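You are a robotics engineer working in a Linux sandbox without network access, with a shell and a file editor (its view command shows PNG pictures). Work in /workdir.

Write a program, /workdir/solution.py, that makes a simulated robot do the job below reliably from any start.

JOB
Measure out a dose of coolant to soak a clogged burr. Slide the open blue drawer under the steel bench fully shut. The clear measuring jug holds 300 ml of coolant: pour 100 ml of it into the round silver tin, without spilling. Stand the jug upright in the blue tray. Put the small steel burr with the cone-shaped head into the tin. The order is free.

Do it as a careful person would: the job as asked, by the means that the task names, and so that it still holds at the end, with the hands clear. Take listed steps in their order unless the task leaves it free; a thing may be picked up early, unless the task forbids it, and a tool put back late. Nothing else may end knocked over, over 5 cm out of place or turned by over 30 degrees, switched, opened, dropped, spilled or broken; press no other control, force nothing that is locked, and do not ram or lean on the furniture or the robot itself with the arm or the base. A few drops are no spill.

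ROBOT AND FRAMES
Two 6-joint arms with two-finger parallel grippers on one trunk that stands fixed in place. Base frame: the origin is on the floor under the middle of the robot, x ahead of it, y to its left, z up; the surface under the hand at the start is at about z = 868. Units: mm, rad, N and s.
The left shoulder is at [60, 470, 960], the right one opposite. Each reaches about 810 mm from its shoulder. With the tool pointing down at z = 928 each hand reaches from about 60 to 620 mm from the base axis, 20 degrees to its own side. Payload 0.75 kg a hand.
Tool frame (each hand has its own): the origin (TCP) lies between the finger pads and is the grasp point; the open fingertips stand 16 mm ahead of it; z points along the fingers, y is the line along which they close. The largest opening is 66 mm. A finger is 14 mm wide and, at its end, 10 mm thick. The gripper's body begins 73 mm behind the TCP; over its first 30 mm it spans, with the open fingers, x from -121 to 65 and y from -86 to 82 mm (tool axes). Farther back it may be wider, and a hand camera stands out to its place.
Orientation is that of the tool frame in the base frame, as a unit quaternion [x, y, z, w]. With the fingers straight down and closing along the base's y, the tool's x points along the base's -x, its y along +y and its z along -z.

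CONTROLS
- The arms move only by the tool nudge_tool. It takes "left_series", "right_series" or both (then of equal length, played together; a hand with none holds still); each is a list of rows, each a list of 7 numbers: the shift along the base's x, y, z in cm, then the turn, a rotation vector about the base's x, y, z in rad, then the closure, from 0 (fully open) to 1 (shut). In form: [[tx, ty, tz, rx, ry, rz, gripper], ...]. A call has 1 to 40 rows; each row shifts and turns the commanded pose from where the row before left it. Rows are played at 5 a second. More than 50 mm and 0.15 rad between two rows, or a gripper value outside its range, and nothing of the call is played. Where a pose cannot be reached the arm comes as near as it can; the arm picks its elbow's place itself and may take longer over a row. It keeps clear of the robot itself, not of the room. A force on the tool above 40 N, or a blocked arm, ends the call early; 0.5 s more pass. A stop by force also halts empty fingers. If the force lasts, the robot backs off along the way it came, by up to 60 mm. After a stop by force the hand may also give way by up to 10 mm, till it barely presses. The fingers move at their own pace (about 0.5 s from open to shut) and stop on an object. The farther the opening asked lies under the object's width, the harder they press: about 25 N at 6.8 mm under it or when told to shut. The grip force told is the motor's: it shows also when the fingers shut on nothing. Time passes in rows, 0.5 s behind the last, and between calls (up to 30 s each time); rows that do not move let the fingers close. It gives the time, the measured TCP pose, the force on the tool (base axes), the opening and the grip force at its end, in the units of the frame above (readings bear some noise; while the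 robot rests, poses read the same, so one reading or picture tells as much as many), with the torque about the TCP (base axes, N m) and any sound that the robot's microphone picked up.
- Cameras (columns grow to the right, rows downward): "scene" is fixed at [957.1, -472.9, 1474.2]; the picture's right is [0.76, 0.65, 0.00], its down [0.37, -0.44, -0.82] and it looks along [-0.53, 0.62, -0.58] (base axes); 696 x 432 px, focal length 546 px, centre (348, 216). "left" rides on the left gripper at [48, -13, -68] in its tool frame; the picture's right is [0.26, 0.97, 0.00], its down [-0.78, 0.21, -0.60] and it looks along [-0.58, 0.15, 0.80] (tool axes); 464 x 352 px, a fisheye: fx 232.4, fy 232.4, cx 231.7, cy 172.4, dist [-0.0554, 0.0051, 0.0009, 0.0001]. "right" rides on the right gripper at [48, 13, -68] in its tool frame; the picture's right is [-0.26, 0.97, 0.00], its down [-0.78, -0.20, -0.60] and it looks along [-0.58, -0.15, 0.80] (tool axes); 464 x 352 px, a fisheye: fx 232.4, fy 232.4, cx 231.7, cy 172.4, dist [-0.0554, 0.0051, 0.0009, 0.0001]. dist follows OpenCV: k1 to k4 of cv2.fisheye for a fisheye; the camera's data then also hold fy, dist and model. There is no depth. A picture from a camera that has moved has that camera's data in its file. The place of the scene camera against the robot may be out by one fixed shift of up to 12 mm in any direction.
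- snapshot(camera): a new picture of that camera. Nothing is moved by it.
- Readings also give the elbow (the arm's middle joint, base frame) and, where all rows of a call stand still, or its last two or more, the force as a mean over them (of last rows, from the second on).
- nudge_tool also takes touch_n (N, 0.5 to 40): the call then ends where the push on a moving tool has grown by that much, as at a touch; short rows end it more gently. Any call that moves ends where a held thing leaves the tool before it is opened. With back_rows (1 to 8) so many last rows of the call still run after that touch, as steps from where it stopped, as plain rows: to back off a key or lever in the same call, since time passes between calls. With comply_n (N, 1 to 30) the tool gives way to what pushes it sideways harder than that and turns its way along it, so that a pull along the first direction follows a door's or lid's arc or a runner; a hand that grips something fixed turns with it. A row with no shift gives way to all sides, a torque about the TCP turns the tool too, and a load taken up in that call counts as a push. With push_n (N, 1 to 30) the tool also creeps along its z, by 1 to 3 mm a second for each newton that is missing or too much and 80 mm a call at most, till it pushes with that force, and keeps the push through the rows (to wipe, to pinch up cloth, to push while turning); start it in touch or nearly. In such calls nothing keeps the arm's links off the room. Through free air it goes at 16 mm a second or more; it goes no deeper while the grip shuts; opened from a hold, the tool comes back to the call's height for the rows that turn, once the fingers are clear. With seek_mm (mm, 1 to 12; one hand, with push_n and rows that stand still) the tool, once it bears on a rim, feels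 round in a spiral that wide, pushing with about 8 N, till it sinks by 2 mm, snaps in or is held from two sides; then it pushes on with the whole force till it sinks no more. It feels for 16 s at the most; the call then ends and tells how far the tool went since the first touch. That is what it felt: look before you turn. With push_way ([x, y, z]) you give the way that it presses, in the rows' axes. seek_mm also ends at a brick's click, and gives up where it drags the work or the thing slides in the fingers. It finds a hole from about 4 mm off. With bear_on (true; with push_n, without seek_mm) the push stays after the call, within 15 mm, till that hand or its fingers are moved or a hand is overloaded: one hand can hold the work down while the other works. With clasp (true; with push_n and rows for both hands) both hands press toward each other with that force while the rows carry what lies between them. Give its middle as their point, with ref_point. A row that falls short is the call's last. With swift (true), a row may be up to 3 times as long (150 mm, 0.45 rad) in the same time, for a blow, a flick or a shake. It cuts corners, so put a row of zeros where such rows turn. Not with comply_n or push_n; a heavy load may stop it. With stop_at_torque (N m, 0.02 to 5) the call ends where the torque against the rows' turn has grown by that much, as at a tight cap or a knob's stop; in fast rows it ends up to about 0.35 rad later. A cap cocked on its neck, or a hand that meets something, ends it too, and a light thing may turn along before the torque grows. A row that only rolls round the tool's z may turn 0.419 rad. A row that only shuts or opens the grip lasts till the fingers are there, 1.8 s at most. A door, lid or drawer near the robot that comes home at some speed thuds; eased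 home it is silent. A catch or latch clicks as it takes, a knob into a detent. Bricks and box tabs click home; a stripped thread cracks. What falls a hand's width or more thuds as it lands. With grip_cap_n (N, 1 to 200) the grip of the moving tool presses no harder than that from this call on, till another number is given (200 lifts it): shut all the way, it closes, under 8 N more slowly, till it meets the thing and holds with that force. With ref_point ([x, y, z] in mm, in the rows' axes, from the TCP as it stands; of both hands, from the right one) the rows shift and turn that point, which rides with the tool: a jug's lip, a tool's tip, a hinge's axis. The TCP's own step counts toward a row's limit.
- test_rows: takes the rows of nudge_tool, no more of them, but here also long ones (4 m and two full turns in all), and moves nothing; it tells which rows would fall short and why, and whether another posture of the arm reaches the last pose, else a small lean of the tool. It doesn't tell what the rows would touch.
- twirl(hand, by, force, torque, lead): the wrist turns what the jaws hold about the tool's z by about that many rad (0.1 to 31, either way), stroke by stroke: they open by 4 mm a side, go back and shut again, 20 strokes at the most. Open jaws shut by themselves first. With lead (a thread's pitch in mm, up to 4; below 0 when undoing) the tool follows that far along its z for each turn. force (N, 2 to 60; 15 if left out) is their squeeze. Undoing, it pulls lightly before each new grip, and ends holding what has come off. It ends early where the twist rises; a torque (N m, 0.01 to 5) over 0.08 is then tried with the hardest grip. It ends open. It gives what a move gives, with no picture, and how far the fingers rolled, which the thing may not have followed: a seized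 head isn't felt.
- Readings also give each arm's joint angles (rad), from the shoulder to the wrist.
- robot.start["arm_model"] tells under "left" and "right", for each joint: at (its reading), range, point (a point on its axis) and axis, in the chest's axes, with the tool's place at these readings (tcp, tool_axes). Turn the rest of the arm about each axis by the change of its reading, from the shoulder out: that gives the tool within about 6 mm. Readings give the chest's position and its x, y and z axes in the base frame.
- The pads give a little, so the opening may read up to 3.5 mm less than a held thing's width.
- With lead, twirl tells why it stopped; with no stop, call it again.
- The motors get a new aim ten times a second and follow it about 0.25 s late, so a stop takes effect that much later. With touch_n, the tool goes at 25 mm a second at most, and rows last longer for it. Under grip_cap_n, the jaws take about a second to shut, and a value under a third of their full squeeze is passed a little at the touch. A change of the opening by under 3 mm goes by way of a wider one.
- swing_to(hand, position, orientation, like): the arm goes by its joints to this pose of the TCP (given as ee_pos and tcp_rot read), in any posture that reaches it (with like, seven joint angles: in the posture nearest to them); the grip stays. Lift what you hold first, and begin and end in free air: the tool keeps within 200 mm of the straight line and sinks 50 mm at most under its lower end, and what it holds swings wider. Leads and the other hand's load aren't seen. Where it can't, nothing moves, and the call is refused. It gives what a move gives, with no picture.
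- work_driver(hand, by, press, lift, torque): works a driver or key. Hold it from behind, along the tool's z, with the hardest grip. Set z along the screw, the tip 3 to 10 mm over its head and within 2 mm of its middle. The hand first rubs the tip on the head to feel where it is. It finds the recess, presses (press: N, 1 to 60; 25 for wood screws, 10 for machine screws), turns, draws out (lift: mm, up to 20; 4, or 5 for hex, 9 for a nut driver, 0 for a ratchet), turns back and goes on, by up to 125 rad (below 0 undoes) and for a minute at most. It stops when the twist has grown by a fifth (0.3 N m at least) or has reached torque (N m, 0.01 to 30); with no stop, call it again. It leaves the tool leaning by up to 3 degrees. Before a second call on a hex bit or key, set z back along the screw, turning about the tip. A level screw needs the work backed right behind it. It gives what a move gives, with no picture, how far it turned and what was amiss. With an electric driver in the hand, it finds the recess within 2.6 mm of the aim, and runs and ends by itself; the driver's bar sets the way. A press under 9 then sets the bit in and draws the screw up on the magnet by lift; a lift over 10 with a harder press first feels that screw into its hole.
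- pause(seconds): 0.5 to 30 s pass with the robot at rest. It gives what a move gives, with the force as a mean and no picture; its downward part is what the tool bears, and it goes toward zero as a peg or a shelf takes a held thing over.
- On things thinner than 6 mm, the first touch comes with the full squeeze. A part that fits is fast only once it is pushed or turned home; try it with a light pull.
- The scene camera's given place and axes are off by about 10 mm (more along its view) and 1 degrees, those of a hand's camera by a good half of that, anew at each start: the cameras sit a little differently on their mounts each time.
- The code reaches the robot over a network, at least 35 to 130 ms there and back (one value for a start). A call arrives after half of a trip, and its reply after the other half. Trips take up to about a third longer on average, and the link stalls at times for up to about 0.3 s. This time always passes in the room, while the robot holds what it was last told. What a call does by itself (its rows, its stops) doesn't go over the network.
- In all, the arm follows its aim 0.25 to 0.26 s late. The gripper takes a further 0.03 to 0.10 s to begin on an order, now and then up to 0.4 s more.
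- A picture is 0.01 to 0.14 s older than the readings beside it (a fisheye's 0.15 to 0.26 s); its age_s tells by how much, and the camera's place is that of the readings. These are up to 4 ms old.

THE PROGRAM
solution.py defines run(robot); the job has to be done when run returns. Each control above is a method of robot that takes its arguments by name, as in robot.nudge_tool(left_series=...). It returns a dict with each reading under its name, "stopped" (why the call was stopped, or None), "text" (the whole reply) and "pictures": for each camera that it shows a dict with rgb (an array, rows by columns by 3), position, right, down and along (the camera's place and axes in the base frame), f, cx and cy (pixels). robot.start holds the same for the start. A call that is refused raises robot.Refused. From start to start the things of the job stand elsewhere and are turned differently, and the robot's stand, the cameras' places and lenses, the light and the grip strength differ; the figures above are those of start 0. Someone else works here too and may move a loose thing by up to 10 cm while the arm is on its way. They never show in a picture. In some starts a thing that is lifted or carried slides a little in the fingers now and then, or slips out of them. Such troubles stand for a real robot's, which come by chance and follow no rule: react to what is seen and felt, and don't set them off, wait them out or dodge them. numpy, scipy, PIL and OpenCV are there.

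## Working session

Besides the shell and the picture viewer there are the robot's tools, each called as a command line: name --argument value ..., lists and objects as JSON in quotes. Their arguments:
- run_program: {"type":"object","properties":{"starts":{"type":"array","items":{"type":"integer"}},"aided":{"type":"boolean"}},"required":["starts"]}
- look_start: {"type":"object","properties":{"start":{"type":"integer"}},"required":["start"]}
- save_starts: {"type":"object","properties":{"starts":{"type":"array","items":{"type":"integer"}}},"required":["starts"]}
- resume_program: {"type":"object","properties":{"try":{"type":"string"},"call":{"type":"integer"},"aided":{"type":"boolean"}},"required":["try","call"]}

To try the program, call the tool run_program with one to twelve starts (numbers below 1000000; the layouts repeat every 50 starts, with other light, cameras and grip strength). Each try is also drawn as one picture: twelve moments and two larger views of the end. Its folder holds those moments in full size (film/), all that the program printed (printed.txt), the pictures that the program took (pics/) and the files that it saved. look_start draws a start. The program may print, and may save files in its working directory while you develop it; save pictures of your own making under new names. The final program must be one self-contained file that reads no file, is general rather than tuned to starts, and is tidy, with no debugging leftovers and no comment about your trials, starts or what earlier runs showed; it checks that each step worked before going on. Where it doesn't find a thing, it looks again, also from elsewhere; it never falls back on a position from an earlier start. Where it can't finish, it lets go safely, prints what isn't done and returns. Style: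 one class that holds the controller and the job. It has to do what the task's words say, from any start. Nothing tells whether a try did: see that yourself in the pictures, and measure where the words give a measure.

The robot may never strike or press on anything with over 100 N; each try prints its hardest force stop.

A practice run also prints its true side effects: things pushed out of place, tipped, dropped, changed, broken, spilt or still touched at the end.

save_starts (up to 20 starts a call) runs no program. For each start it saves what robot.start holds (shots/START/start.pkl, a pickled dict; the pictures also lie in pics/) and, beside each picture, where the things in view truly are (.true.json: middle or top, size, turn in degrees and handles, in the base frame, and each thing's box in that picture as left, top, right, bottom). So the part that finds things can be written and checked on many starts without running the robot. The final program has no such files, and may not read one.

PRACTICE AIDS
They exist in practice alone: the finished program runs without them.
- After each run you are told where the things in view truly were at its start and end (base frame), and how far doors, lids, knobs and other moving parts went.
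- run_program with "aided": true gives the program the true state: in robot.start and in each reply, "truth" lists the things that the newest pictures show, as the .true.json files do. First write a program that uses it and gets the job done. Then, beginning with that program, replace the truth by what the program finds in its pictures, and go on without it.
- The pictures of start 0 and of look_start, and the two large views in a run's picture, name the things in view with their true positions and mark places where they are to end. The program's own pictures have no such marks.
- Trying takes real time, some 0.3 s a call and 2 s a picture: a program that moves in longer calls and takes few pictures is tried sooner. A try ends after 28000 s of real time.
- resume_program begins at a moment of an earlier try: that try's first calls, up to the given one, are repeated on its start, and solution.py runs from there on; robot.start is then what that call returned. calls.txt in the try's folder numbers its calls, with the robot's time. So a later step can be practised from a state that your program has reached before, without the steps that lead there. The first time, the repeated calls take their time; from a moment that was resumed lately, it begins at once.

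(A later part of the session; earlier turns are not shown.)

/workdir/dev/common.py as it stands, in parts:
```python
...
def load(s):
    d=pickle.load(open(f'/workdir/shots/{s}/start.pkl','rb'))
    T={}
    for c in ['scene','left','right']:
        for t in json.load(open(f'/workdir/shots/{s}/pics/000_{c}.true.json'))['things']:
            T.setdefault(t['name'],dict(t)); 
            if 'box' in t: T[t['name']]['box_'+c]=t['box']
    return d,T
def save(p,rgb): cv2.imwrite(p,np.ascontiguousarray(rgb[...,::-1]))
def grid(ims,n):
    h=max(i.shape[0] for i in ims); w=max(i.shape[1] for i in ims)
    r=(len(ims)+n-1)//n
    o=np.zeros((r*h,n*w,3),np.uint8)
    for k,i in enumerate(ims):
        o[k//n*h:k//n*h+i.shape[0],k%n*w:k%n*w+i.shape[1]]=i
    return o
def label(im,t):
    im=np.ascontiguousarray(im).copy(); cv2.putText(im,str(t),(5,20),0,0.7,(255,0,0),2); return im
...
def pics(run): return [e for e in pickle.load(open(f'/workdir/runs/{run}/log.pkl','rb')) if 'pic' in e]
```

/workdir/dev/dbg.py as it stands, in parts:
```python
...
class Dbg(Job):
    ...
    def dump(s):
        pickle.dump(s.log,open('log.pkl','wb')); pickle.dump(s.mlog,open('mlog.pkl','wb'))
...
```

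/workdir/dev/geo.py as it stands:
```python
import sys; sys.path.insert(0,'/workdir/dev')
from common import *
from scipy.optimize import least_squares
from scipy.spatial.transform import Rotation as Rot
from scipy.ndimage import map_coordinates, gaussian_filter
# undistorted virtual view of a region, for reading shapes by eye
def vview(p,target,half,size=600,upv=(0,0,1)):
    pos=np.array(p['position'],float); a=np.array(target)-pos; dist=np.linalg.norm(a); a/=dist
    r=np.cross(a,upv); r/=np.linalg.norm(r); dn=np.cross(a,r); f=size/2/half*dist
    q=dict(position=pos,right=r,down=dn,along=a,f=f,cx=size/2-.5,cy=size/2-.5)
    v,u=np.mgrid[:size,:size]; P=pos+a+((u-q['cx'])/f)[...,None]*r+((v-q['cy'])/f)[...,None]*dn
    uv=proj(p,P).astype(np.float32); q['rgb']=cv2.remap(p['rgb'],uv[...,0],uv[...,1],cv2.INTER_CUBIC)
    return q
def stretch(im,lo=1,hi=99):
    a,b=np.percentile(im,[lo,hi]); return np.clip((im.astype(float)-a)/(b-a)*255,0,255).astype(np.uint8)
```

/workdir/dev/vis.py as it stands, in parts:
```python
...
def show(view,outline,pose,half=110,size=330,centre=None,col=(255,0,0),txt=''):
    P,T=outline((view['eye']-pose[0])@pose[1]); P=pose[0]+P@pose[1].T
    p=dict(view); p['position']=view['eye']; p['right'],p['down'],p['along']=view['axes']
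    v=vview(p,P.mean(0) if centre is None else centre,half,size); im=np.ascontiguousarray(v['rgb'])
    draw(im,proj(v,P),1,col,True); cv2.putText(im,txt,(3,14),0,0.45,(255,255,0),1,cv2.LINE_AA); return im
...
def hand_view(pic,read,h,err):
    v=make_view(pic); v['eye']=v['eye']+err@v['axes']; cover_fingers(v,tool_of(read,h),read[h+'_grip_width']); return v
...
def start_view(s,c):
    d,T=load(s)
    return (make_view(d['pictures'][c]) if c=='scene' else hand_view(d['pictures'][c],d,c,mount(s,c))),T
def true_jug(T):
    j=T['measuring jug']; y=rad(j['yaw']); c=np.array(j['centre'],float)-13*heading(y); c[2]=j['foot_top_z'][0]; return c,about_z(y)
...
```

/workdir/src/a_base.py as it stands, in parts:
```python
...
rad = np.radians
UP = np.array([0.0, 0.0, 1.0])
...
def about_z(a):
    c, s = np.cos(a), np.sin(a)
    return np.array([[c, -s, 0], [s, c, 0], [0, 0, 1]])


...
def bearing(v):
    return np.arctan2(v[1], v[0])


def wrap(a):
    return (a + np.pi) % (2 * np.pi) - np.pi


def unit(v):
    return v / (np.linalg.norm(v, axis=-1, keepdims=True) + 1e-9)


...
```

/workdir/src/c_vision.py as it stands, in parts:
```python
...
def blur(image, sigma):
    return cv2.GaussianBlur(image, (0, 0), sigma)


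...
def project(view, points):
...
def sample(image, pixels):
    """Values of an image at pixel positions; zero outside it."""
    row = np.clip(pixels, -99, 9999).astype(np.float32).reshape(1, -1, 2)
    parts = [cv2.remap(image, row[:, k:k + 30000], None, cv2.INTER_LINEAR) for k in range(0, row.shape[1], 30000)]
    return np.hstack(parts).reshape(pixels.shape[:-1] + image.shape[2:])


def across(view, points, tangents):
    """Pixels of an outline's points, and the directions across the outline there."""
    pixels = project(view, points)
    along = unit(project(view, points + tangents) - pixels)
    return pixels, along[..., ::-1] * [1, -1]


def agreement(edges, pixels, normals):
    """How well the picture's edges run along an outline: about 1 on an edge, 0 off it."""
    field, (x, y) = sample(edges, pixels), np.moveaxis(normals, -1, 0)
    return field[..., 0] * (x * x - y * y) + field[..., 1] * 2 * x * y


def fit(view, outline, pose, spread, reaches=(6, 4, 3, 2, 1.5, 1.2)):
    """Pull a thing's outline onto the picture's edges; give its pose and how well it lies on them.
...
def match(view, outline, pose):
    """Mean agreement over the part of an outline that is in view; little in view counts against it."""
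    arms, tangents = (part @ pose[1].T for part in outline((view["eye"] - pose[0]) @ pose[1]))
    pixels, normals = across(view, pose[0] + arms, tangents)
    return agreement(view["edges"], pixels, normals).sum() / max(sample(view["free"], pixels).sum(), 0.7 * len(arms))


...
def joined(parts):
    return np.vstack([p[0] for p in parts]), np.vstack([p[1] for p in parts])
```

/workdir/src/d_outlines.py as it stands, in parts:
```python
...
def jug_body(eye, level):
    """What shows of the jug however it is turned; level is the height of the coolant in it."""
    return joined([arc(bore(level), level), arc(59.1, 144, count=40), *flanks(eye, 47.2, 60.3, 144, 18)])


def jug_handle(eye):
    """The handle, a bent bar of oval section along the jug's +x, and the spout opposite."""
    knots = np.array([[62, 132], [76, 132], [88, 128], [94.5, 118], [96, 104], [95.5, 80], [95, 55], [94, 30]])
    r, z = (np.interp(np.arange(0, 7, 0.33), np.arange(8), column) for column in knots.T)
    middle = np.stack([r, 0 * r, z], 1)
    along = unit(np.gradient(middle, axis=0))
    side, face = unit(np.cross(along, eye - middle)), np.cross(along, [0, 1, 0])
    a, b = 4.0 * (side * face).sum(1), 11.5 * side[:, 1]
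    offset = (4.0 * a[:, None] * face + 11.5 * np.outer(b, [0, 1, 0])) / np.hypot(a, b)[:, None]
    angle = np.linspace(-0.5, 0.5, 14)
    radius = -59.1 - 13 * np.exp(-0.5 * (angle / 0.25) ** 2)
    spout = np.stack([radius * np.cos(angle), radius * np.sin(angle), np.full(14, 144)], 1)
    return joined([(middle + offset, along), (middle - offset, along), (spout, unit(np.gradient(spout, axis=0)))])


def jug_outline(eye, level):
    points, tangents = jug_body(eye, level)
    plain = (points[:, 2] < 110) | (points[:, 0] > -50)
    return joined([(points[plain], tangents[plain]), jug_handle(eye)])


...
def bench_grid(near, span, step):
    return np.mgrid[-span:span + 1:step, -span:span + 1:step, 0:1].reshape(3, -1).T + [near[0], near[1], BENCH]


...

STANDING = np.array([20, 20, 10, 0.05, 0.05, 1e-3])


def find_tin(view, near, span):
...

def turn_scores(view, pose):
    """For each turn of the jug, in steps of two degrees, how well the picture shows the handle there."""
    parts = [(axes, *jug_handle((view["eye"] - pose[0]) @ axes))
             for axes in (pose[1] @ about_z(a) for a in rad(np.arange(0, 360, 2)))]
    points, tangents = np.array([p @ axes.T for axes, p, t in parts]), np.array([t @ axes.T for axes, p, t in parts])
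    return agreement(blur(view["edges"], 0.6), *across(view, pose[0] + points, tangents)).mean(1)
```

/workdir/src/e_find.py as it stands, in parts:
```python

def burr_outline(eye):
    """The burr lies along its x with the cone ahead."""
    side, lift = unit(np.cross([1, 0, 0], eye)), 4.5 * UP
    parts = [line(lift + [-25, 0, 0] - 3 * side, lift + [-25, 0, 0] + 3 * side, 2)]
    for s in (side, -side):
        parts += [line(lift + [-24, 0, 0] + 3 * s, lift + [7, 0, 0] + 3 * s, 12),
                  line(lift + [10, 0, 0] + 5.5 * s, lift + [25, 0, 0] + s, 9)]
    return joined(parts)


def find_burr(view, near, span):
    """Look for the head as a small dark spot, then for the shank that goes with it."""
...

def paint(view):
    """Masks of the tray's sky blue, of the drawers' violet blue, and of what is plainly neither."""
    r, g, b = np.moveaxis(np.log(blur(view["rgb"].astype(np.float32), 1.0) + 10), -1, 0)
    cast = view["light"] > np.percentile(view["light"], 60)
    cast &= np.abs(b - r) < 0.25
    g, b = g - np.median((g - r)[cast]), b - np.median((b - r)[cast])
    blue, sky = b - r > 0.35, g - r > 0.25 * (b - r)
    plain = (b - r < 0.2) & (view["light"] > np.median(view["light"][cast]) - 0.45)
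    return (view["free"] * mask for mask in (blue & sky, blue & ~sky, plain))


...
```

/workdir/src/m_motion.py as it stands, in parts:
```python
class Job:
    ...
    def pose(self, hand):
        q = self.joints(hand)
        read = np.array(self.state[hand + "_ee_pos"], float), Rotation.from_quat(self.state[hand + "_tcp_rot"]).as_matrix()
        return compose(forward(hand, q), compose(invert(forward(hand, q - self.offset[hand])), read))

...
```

View /workdir/dev/a.png

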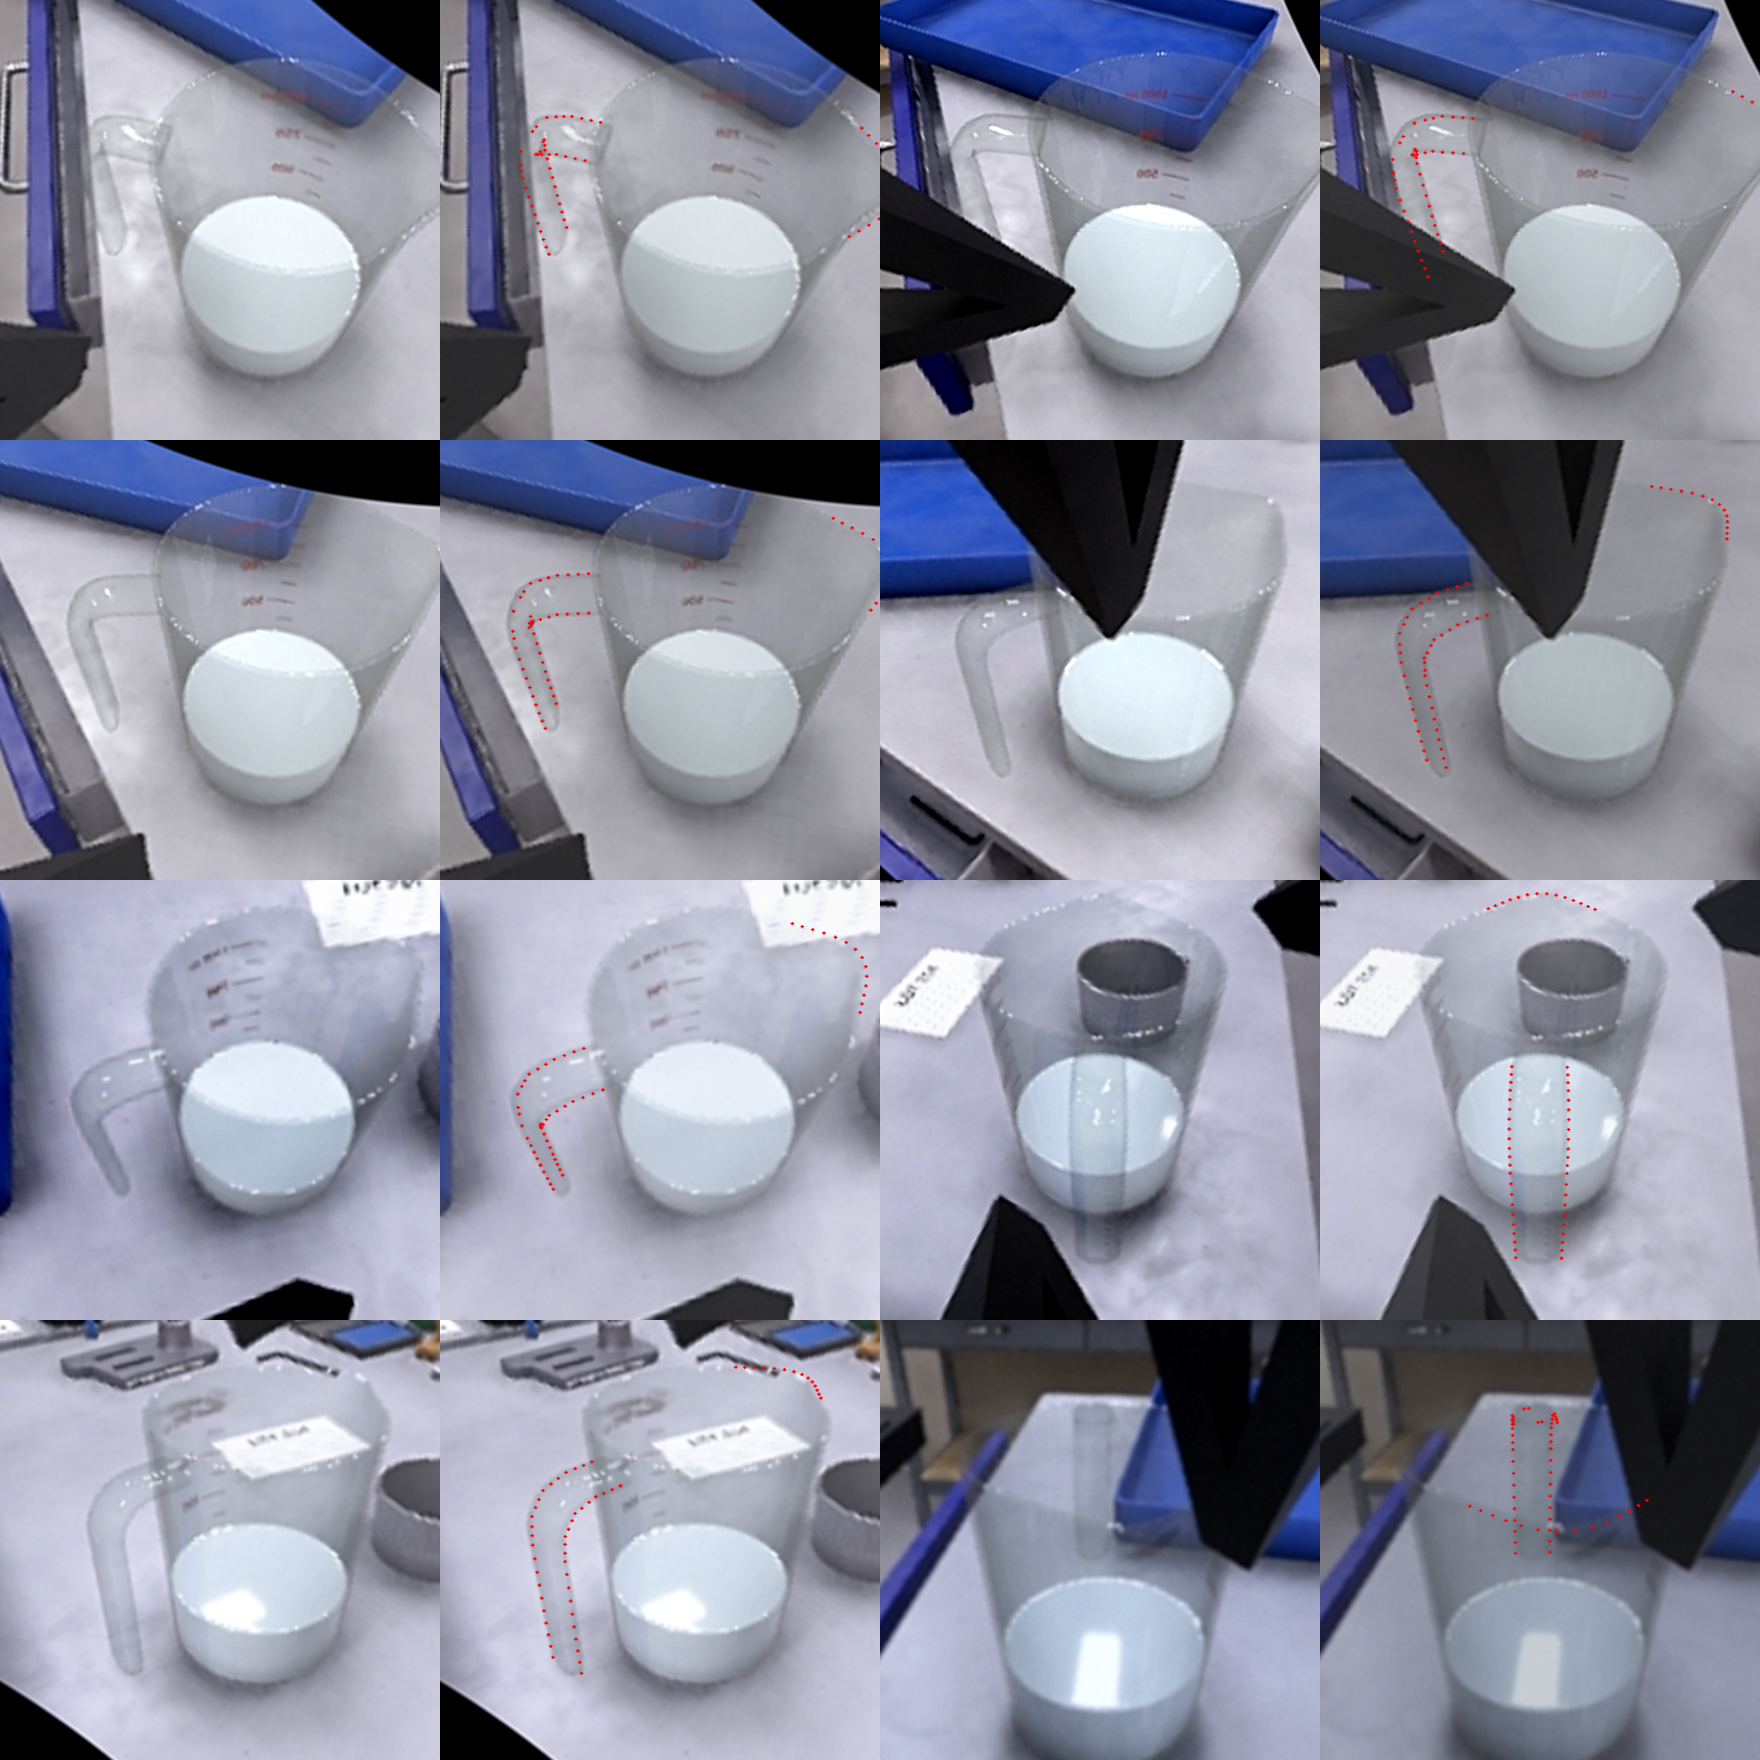

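```bash
cd /workdir/dev; cat > c8.py <<'EOF'
from vis import *
from scipy.optimize import minimize
R2=pickle.load(open('c2.pkl','rb')); V=[]
for run in R2:
  for e,r in zip(pics(run),R2[run]):
    h=e['cam']; v=hand_view(e['pic'],e['read'],h,e['mount'][h]); v['eye'],v['axes']=r['eye'],r['ax']; J=true_jug(e['T'])
    p,s=fit(v,lambda eye:jug_body(eye,42.3),J,STANDING,(3,2,1.5,1.2))
    if s>0.55: V.append((v,p,run))
pickle.dump(V,open('c8.pkl','wb')); print(len(V))
K0=np.array([[62,132,4,11.5],[76,132,4,11.5],[88,128,4,11.5],[94.5,118,4,11.5],[96,104,4,11.5],[95.5,80,4,11.5],[95,55,4,11],[94,30,4,10]],float)
def ol(K,eye):
    r,z,t,w=(np.interp(np.arange(0,7.01,0.25),np.arange(8),c) for c in K.T)
    middle=np.stack([r,0*r,z],1); along=unit(np.gradient(middle,axis=0)); side,face=unit(np.cross(along,eye-middle)),np.cross(along,[0,1,0])
    a,b=t*(side*face).sum(1),w*side[:,1]; off=((t*a)[:,None]*face+np.outer(w*b,[0,1,0]))/np.hypot(a,b)[:,None]
    return joined([(middle+off,along),(middle-off,along)])
def spout(x,eye):
    angle=np.linspace(-0.7,0.7,21); g=np.exp(-0.5*np.abs(angle/x[1])**x[3]); radius=-59.1-x[0]*g
    s=np.stack([radius*np.cos(angle),radius*np.sin(angle),144+x[2]*g],1); return s,unit(np.gradient(s,axis=0))
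for sg in (1.0,0.4):
    W=[(dict(v,edges=blur(v['edges'],sg)),p,run) for v,p,run in V]
    def sc(f,dy): return np.mean([match(v,f,(p[0],p[1]@about_z(rad(dy[run[-1]=='6'])))) for v,p,run in W])
    if sg==1.0: x=np.r_[K0.ravel(),0,0]; y=np.array([13,.25,0,2.])
    def cost(x):
        K=x[:32].reshape(8,4); return -sc(lambda e:ol(K,e),x[32:])+2e-4*(np.diff(K[:,2:],2,axis=0)**2).sum()+1e-4*((K-K0)[:,:2]**2).sum()/4
    best=cost(x); print('start',best)
    for st in (1.0,.5,.25):
        for rep in range(2):
            for i in range(34):
                for d in (st,-st):
                    while True:
                        z=x.copy(); z[i]+=d; c=cost(z)
                        if c<best: best,x=c,z
                        else: break
    print(best); print(x[:32].reshape(8,4).T,x[32:])
    r=minimize(lambda y:-sc(lambda e:spout(y,e),x[32:]),y,method='Nelder-Mead',options=dict(maxfev=120,initial_simplex=y+np.vstack([np.zeros(4),np.diag([2,.05,2,.4])]))); y=r.x; print(r.fun,[round(a,3) for a in y])
EOF
time python c8.py
```

```text
67Traceback (most recent call last):
  File "/workdir/dev/c8.py", line 25, in <module>
    best=cost(x); print('start',best)
  File "/workdir/dev/c8.py", line 24, in cost
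    K=x[:32].reshape(8,4); return -sc(lambda e:ol(K,e),x[32:])+2e-4*(np.diff(K[:,2:],2,axis=0)**2).sum()+1e-4*((K-K0)[:,:2]**2).sum()/4
                                   ~~^^^^^^^^^^^^^^^^^^^^^^^^^
  File "/workdir/dev/c8.py", line 21, in sc
    def sc(f,dy): return np.mean([match(v,f,(p[0],p[1]@about_z(rad(dy[run[-1]=='6'])))) for v,p,run in W])
                                                       ~~~~~~~^^^^^^^^^^^^^^^^^^^^^^^
  File "<string>", line 32, in about_z
ValueError: setting an array element with a sequence. The requested array has an inhomogeneous shape after 2 dimensions. The detected shape was (3, 3) + inhomogeneous part.

real	0m5.052s
user	0m3.698s
sys	0m1.539s
```

```bash
cd /workdir/dev; sed -i "s/dy\[run\[-1\]=='6'\]/dy[int(run[-1]=='6')]/" c8.py; time python c8.py
```

```text
67
start -0.24840628072500343
-0.3152571236606158
[[ 69.5  71.   88.8  95.8  95.5  94.8  94.2  93.2]
 [132.2 132.  129.  115.8  94.8  77.5  55.2  39.5]
 [  6.    6.    6.    5.8   5.5   5.5   5.5   5.5]
 [ 11.2  11.5  11.5  11.5  11.2  11.5  11.5  11.8]] [0.8 0. ]
-0.27992753344953036 [np.float64(10.292), np.float64(0.228), np.float64(0.699), np.float64(2.242)]
start -0.42881376733556614
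-0.4347113004330681
[[ 68.2  70.5  90.5  95.8  95.5  94.5  94.2  93.2]
 [132.2 132.  128.5 115.8  95.8  77.5  56.2  39.2]
 [  6.    6.2   5.8   6.    5.5   5.5   5.8   5.5]
 [ 11.5  11.8  11.8  11.5  11.5  11.5  11.5  11.8]] [0.8 0. ]
-0.33581719901968293 [np.float64(10.116), np.float64(0.227), np.float64(1.124), np.float64(2.147)]
real	1m7.574s
user	1m6.570s
sys	0m1.023s
```

```bash
cd /workdir; python - <<'EOF'
s=open('src/d_outlines.py').read()
a=s.index('def jug_handle'); b=s.index('def jug_outline')
s=s[:a]+'''def handle_bar(eye):
    """The middle line of the handle, a bent bar of oval section at the jug's +x, its way, and its half width as seen."""
    knots = np.array([[68, 132], [80, 131.5], [90, 128], [95.8, 116], [95.6, 96], [94.7, 77], [94.2, 57], [93.2, 38]])
    r, z = (np.interp(np.arange(0, 7, 0.33), np.arange(8), column) for column in knots.T)
    middle = np.stack([r, 0 * r, z], 1)
    along = unit(np.gradient(middle, axis=0))
    side, face = unit(np.cross(along, eye - middle)), np.cross(along, [0, 1, 0])
    a, b = 5.6 * (side * face).sum(1), 11.5 * side[:, 1]
    return middle, along, (5.6 * a[:, None] * face + 11.5 * np.outer(b, [0, 1, 0])) / np.hypot(a, b)[:, None]


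def jug_handle(eye):
    """The handle and the spout opposite."""
    middle, along, half = handle_bar(eye)
    angle = np.linspace(-0.5, 0.5, 14)
    radius = -59.1 - 10.3 * np.exp(-0.5 * (angle / 0.23) ** 2)
    spout = np.stack([radius * np.cos(angle), radius * np.sin(angle), np.full(14, 144.5)], 1)
    return joined([(middle + half, along), (middle - half, along), (spout, unit(np.gradient(spout, axis=0)))])


'''+s[b:]
open('src/d_outlines.py','w').write(s)
EOF
cd dev; cat > c9.py <<'EOF'
from vis import *
V=pickle.load(open('c8.pkl','rb')); A=rad(np.arange(0,360,2)); F=[]
for v,p,run in V:
    axs=[p[1]@about_z(a) for a in A]
    M,Al,Hf=(np.array(x) for x in zip(*[[c@ax.T for c in handle_bar((v['eye']-p[0])@ax)] for ax in axs])); M=M+p[0]
    e=blur(v['edges'],0.5); L=agreement(e,*across(v,M+Hf,Al)); R=agreement(e,*across(v,M-Hf,Al))
    f={'edge':turn_scores(v,p),'both':np.minimum(L,R).mean(1)}
    px=[project(v,M+k*Hf) for k in (0,)]; c=px[0]; d=project(v,M+Hf)-c; o=d+2*unit(d)
    ok=(sample(v['free'],c+o)>.9)&(sample(v['free'],c-o)>.9)
    for nm,ch,sg,lim in (('light',v['light'],-1,0.03),('green',v['green'],1,0.008)):
        ch=blur(ch,0.5); i1,i2=sample(ch,c+.6*d),sample(ch,c-.6*d); a,b=sg*(i1-sample(ch,c+o)),sg*(i2-sample(ch,c-o))
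        if nm=='light': 
            g=lambda x:np.clip(x/lim,-1,1)*np.exp(-(x/0.25)**2)
        else: g=lambda x:np.clip(x/lim,-1,1)*np.exp(-(x/0.06)**2)
        f[nm]=(np.minimum(g(a),g(b))*ok).mean(1); f[nm]-=np.median(f[nm])
    F.append(f)
rng=np.random.default_rng(0)
def ev(name,fn):
    S=np.array([fn(f) for f in F]); far=np.abs(wrap(A))>rad(14); near=np.abs(wrap(A))<rad(5)
    m=S[:,near].max(1)-S[:,far].max(1); out=[]
    for grp in (np.array([r[2][-1]=='5' for r in V]),np.array([r[2][-1]=='6' for r in V])):
        for n in (2,3):
            T=np.array([S[rng.choice(np.where(grp)[0],n,replace=False)].mean(0) for _ in range(500)]); out.append((T[:,near].max(1)>T[:,far].max(1)).mean())
    print('%-14s single ok %.2f margin %.2f  multi'%(name,(m>0).mean(),np.median(m)),[round(float(o),3) for o in out])
for k in F[0]: ev(k,lambda f:f[k])
ev('e+b',lambda f:f['edge']+f['both']); ev('e+l',lambda f:f['edge']+f['light']); ev('e+g',lambda f:f['edge']+f['green']); ev('e+l+g',lambda f:f['edge']+f['light']+f['green']);ev('e+.5l+.5g',lambda f:f['edge']+.5*f['light']+.5*f['green']); ev('all',lambda f:f['edge']+f['both']+f['light']+f['green'])
EOF
python c9.py
```

```text
edge           single ok 0.75 margin 0.08  multi [0.96, 1.0, 0.9, 0.988]
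both           single ok 0.58 margin 0.07  multi [0.942, 0.992, 0.692, 0.832]
light          single ok 0.24 margin -0.32  multi [0.342, 0.41, 0.274, 0.314]
green          single ok 0.75 margin 0.25  multi [0.928, 0.964, 0.928, 0.978]
e+b            single ok 0.64 margin 0.15  multi [0.962, 0.994, 0.858, 0.956]
e+l            single ok 0.37 margin -0.10  multi [0.688, 0.82, 0.488, 0.632]
e+g            single ok 0.82 margin 0.48  multi [0.968, 0.992, 0.964, 1.0]
e+l+g          single ok 0.61 margin 0.31  multi [0.91, 0.98, 0.782, 0.89]
e+.5l+.5g      single ok 0.72 margin 0.25  multi [0.93, 0.994, 0.864, 0.958]
all            single ok 0.66 margin 0.54  multi [0.954, 0.994, 0.828, 0.92]
```

```bash
cd /workdir; python - <<'EOF'
s=open('src/d_outlines.py').read()
a=s.index('def turn_scores')
s=s[:a]+'''def turn_scores(view, pose):
    """For each of the jug's TURNS, how well the picture shows the handle there, by its edges and its green tint."""
    edges, scores = blur(view["edges"], 0.6), []
    for axes in (pose[1] @ about_z(a) for a in TURNS):
        eye = (view["eye"] - pose[0]) @ axes
        (points, tangents), (middle, _, half) = ([part @ axes.T for part in shape(eye)] for shape in (jug_handle, handle_bar))
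        centre = project(view, pose[0] + middle)
        side = np.array([[[1]], [[-1]]]) * (project(view, pose[0] + middle + half) - centre)
        inner, outer = centre + 0.6 * side, centre + side + 2 * unit(side)
        tint = (sample(view["green"], inner) - sample(view["green"], outer)) * (sample(view["free"], outer) > 0.9).all(0)
        band = (np.clip(tint / 0.008, -1, 1) * np.exp(-(tint / 0.06) ** 2)).min(axis=0)
        scores.append(agreement(edges, *across(view, pose[0] + points, tangents)).mean() + band.mean())
    return np.array(scores) - np.median(scores)
'''
s=s.replace("STANDING = np.array([20, 20, 10, 0.05, 0.05, 1e-3])\n","STANDING = np.array([20, 20, 10, 0.05, 0.05, 1e-3])\nTURNS = rad(np.arange(0, 360, 2))\n")
open('src/d_outlines.py','w').write(s)
EOF
cd dev; cat > b1.py <<'EOF'
from vis import *
V=pickle.load(open('c8.pkl','rb')); ims=[]
for v,p,run in V:
    T=load(int(run[-2:]))[1]; b=np.array(T['cone burr']['centre'],float); b[2]=880
    px=project(v,b+np.array([[-25,0,0],[25,0,0],[0,0,0]])); 
    if sample(v['free'],px).min()<1: continue
    f,s=find_burr(v,b+[100,100,0],260); e=f[0]-b
    print(run[-2:],round(np.linalg.norm(v['eye']-b)),e,'%.0f %.2f'%(np.degrees(bearing(f[1][:,0])),s))
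    pp=dict(v); pp['position']=v['eye']; pp['right'],pp['down'],pp['along']=v['axes']
    ims+=[vview(pp,b,50,220)['rgb'],show(v,burr_outline,f,50,220,txt='%.2f'%s)]
save('a.png',grid(ims[:48],8))
print({k:(t.get('centre'),t.get('size')) for k,t in T.items() if 'burr' in k})
EOF
python b1.py
```

```text
25 415 [-151.5  169.4    0.5] -90 0.34
25 332 [ 2.3 -1.3 -0.8] 178 0.49
25 260 [ 95.1 237.6  -1.1] -148 0.29
25 315 [331.8 -65.8   1.2] -169 0.66
25 348 [329.5 -63.9   0.8] -169 0.68
25 413 [54.8 76.5 -0.4] 143 0.27
25 314 [-12.8 336.6  -0.1] -118 0.29
25 266 [-112.2  248.     0.3] -89 0.50
25 383 [337.8 -64.5   0.2] -169 0.64
25 507 [332.3 -64.2   0.8] 11 0.62
25 451 [334.4 -65.2   0.8] -169 0.66
25 552 [335.  -64.1   0.2] -179 0.57
25 557 [337.5 -65.    0.7] -170 0.50
25 504 [335.  -61.6   0.8] -169 0.60
25 529 [331.7 -64.7   0.2] -170 0.58
25 448 [329.7 -63.2   0.7] 11 0.61
25 462 [-128.5  302.8    1. ] -106 0.56
25 524 [328.5 -62.2   0.6] -169 0.57
25 554 [-137.1  316.6    0.5] -89 0.64
25 383 [-123.8   84.    -0.3] 89 0.40
26 331 [335.2 -67.1   0.4] 11 0.67
26 405 [343.5 -79.5  -0.2] -170 0.32
26 304 [-0.2 -2.1  0.4] 180 0.65
26 240 [ 0.5  0.8 -0.5] 0 0.23
26 287 [-135.6    0.6    1. ] 92 0.29
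26 328 [ 1.3 -1.4  0. ] -177 0.62
26 279 [ 1.7 -1.7  0.2] -179 0.51
26 249 [ 0.7 -5.   1.4] 168 0.42
26 364 [331.7 -67.8   0.4] -170 0.49
26 503 [329.8 -63.7   1. ] 11 0.62
26 457 [332.4 -66.8   0.6] 10 0.70
26 556 [337.5 -67.7   0.5] -170 0.58
26 544 [ 4.2 -1.2 -0.3] -177 0.46
26 523 [331.6 -64.1  -0.4] -170 0.60
26 427 [334.4 -64.5  -0.4] -169 0.61
26 468 [-126.7  340.1    0.2] -92 0.47
26 516 [332.7 -63.5   0.8] 12 0.64
26 562 [-134.1  373.5    0.5] -90 0.53
26 367 [2.  1.1 0.8] -175 0.37
26 500 [340.5 -71.    0.6] -169 0.55
{'cone burr': ([513.0, -300.0, 885.0], [11.0, 11.0, 50.0])}
```

View /workdir/dev/a.png

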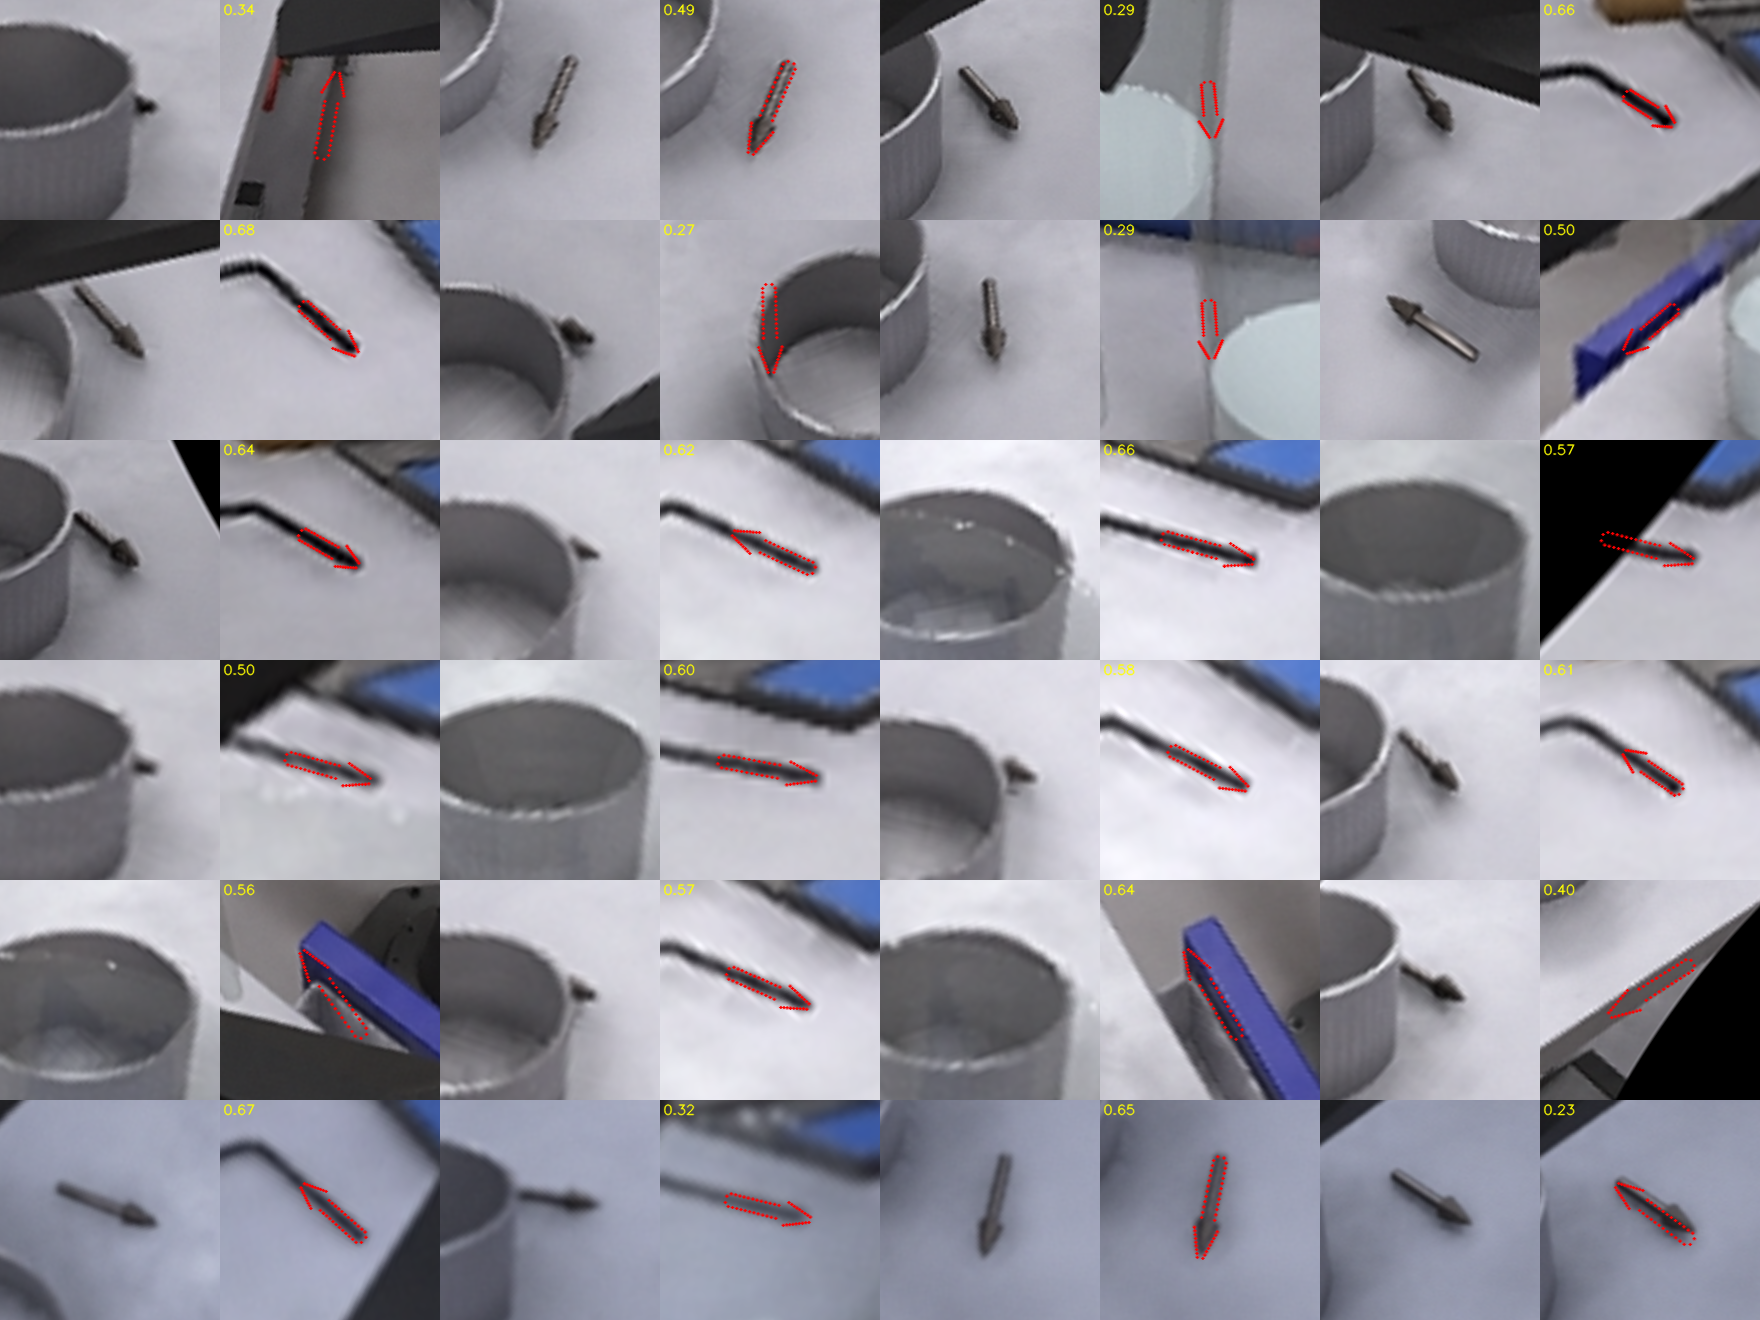

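```bash
cd /workdir; python - <<'EOF'
s=open('src/e_find.py').read()
a=s.index('def burr_outline'); b=s.index('def paint')
s=s[:a]+'''def find_burr(view, near, span, allowed):
    """The place on the bench that looks most like the burr's dark shape, and how much; its x points to the cone's tip."""
    side = 2 * (span + 40) // 2 + 1
    places = bench_grid(near, span + 40, 2).reshape(side, side, 3)
    pixels = project(view, places + 5 * UP)
    free = sample(view["free"], pixels)
    dark = np.minimum(cv2.morphologyEx(sample(view["light"], pixels), cv2.MORPH_BLACKHAT, np.ones((11, 11))), 0.5)
    usable = allowed(places.reshape(-1, 3)).reshape(side, side) & (np.abs(places - near)[..., :2].max(axis=2) <= span)
    offsets, ray = bench_grid([0, 0], 36, 2).reshape(37, 37, 3), unit(view["eye"] - near)
    best = (None, 0.0)
    for axes in (about_z(a) for a in rad(np.arange(0, 360, 6))):
        x, y = (offsets @ axes[:, 0]), np.abs(offsets @ axes[:, 1])
        radius = np.interp(x, [-27, -25, 6, 9, 25, 27], [-1, 3, 3, 5.5, 1, -1]) * np.hypot(1, ray @ axes[:, 1] / ray[2])
        shape = np.clip((radius - y) / 3 + 0.5, 0, 1) * (np.abs(x) < 27)
        window = (np.abs(x) < 35) * (y < 12) * np.where((np.abs(x) > 28) & (y < 5), 6.0, 1.0)
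        window /= window.sum()
        shape -= (window * shape).sum()
        mean, square, seen, both = (cv2.filter2D(image, -1, kernel) for image, kernel in (
            (dark, window), (dark ** 2, window), (free, window), (dark, window * shape)))
        score = both / np.sqrt((window * shape ** 2).sum() * (np.maximum(square - mean ** 2, 0) + 0.03 ** 2))
        score *= usable * (seen > 0.9)
        if score.max() > best[1]:
            best = ((places.reshape(-1, 3)[score.argmax()], axes), score.max())
    return best


'''+s[b:]
open('src/e_find.py','w').write(s)
EOF
cd dev; cat > b1.py <<'EOF'
from vis import *
V=[(v,int(run[-2:])) for v,p,run in pickle.load(open('c8.pkl','rb'))]+[(start_view(s,'right')[0],s) for s in range(40)]; ims=[]; G=[];B=[]
for v,n in V:
    T=load(n)[1]; b=np.array(T['cone burr']['centre'],float); b[2]=880
    px=project(v,b+np.array([[-25,0,0],[25,0,0],[0,0,0]])); 
    c=b+[100,50,0]
    f,s=find_burr(v,c,300,lambda P:(np.linalg.norm(P-b,axis=1)<40)); f2,s2=find_burr(v,c,300,lambda P:(np.linalg.norm(P-b,axis=1)>50)&(P[:,0]>b[0]-100))
    if f is not None and sample(v['free'],px).min()==1 and v['eye'][1]<50: G.append('%d:%.2f/%.0f/%.0f'%(np.linalg.norm(v['eye']-b),s,np.linalg.norm(f[0]-b),np.degrees(wrap(bearing(f[1][:,0])-np.pi))))
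    if f2 is not None:
        B.append((s2,n,f2[0]-b)); pp=dict(v); pp['position']=v['eye']; pp['right'],pp['down'],pp['along']=v['axes']; ims.append((s2,label(vview(pp,f2[0],50,200)['rgb'],'%.2f'%s2)))
print(' '.join(G)); B.sort(key=lambda x:-x[0]); print([(round(float(s),2),n,e[:2].round().tolist()) for s,n,e in B[:16]])
ims.sort(key=lambda x:-x[0]); save('a.png',grid([i for _,i in ims[:16]],8))
EOF
time python b1.py
```

```text
415:0.67/16/78 331:0.90/0/0 260:0.82/2/0 314:0.84/0/0 347:0.83/2/6 412:0.57/2/-6 314:0.92/0/0 266:0.80/2/-6 383:0.77/4/0 506:0.55/30/174 528:0.62/31/-180 448:0.84/3/0 524:0.60/31/-180 382:0.76/3/6 331:0.89/0/0 404:0.77/0/6 304:0.94/2/0 240:0.84/0/6 286:0.89/0/0 327:0.89/0/0 279:0.88/0/0 248:0.83/4/-6 364:0.86/3/0 502:0.90/0/6 522:0.90/0/6 426:0.86/3/0 515:0.88/2/6 366:0.83/2/0 418:0.88/19/6 438:0.88/22/6 466:0.46/34/144 467:0.87/33/6 443:0.85/11/0 476:0.88/18/6 477:0.82/29/-6 441:0.56/11/-12 523:0.87/28/6 472:0.87/13/0 424:0.90/11/0 476:0.83/15/0 445:0.88/9/6 483:0.85/22/0 485:0.59/40/-84 417:0.89/28/0 447:0.88/16/0 484:0.68/39/0 445:0.88/27/6 482:0.88/17/6 482:0.86/30/0 427:0.89/34/6 454:0.86/16/6
[(0.83, 2, [382.0, 112.0]), (0.82, 36, [382.0, 136.0]), (0.8, 25, [194.0, -180.0]), (0.8, 29, [44.0, -24.0]), (0.79, 35, [374.0, 124.0]), (0.79, 25, [194.0, -180.0]), (0.78, 26, [-8.0, 292.0]), (0.78, 25, [194.0, -182.0]), (0.78, 26, [346.0, -156.0]), (0.78, 25, [194.0, -180.0]), (0.77, 26, [194.0, -182.0]), (0.77, 16, [396.0, 104.0]), (0.76, 26, [194.0, -176.0]), (0.76, 26, [298.0, -240.0]), (0.76, 38, [400.0, 132.0]), (0.76, 26, [192.0, -184.0])]
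real	8m12.600s
user	8m4.585s
sys	0m1.635s
```

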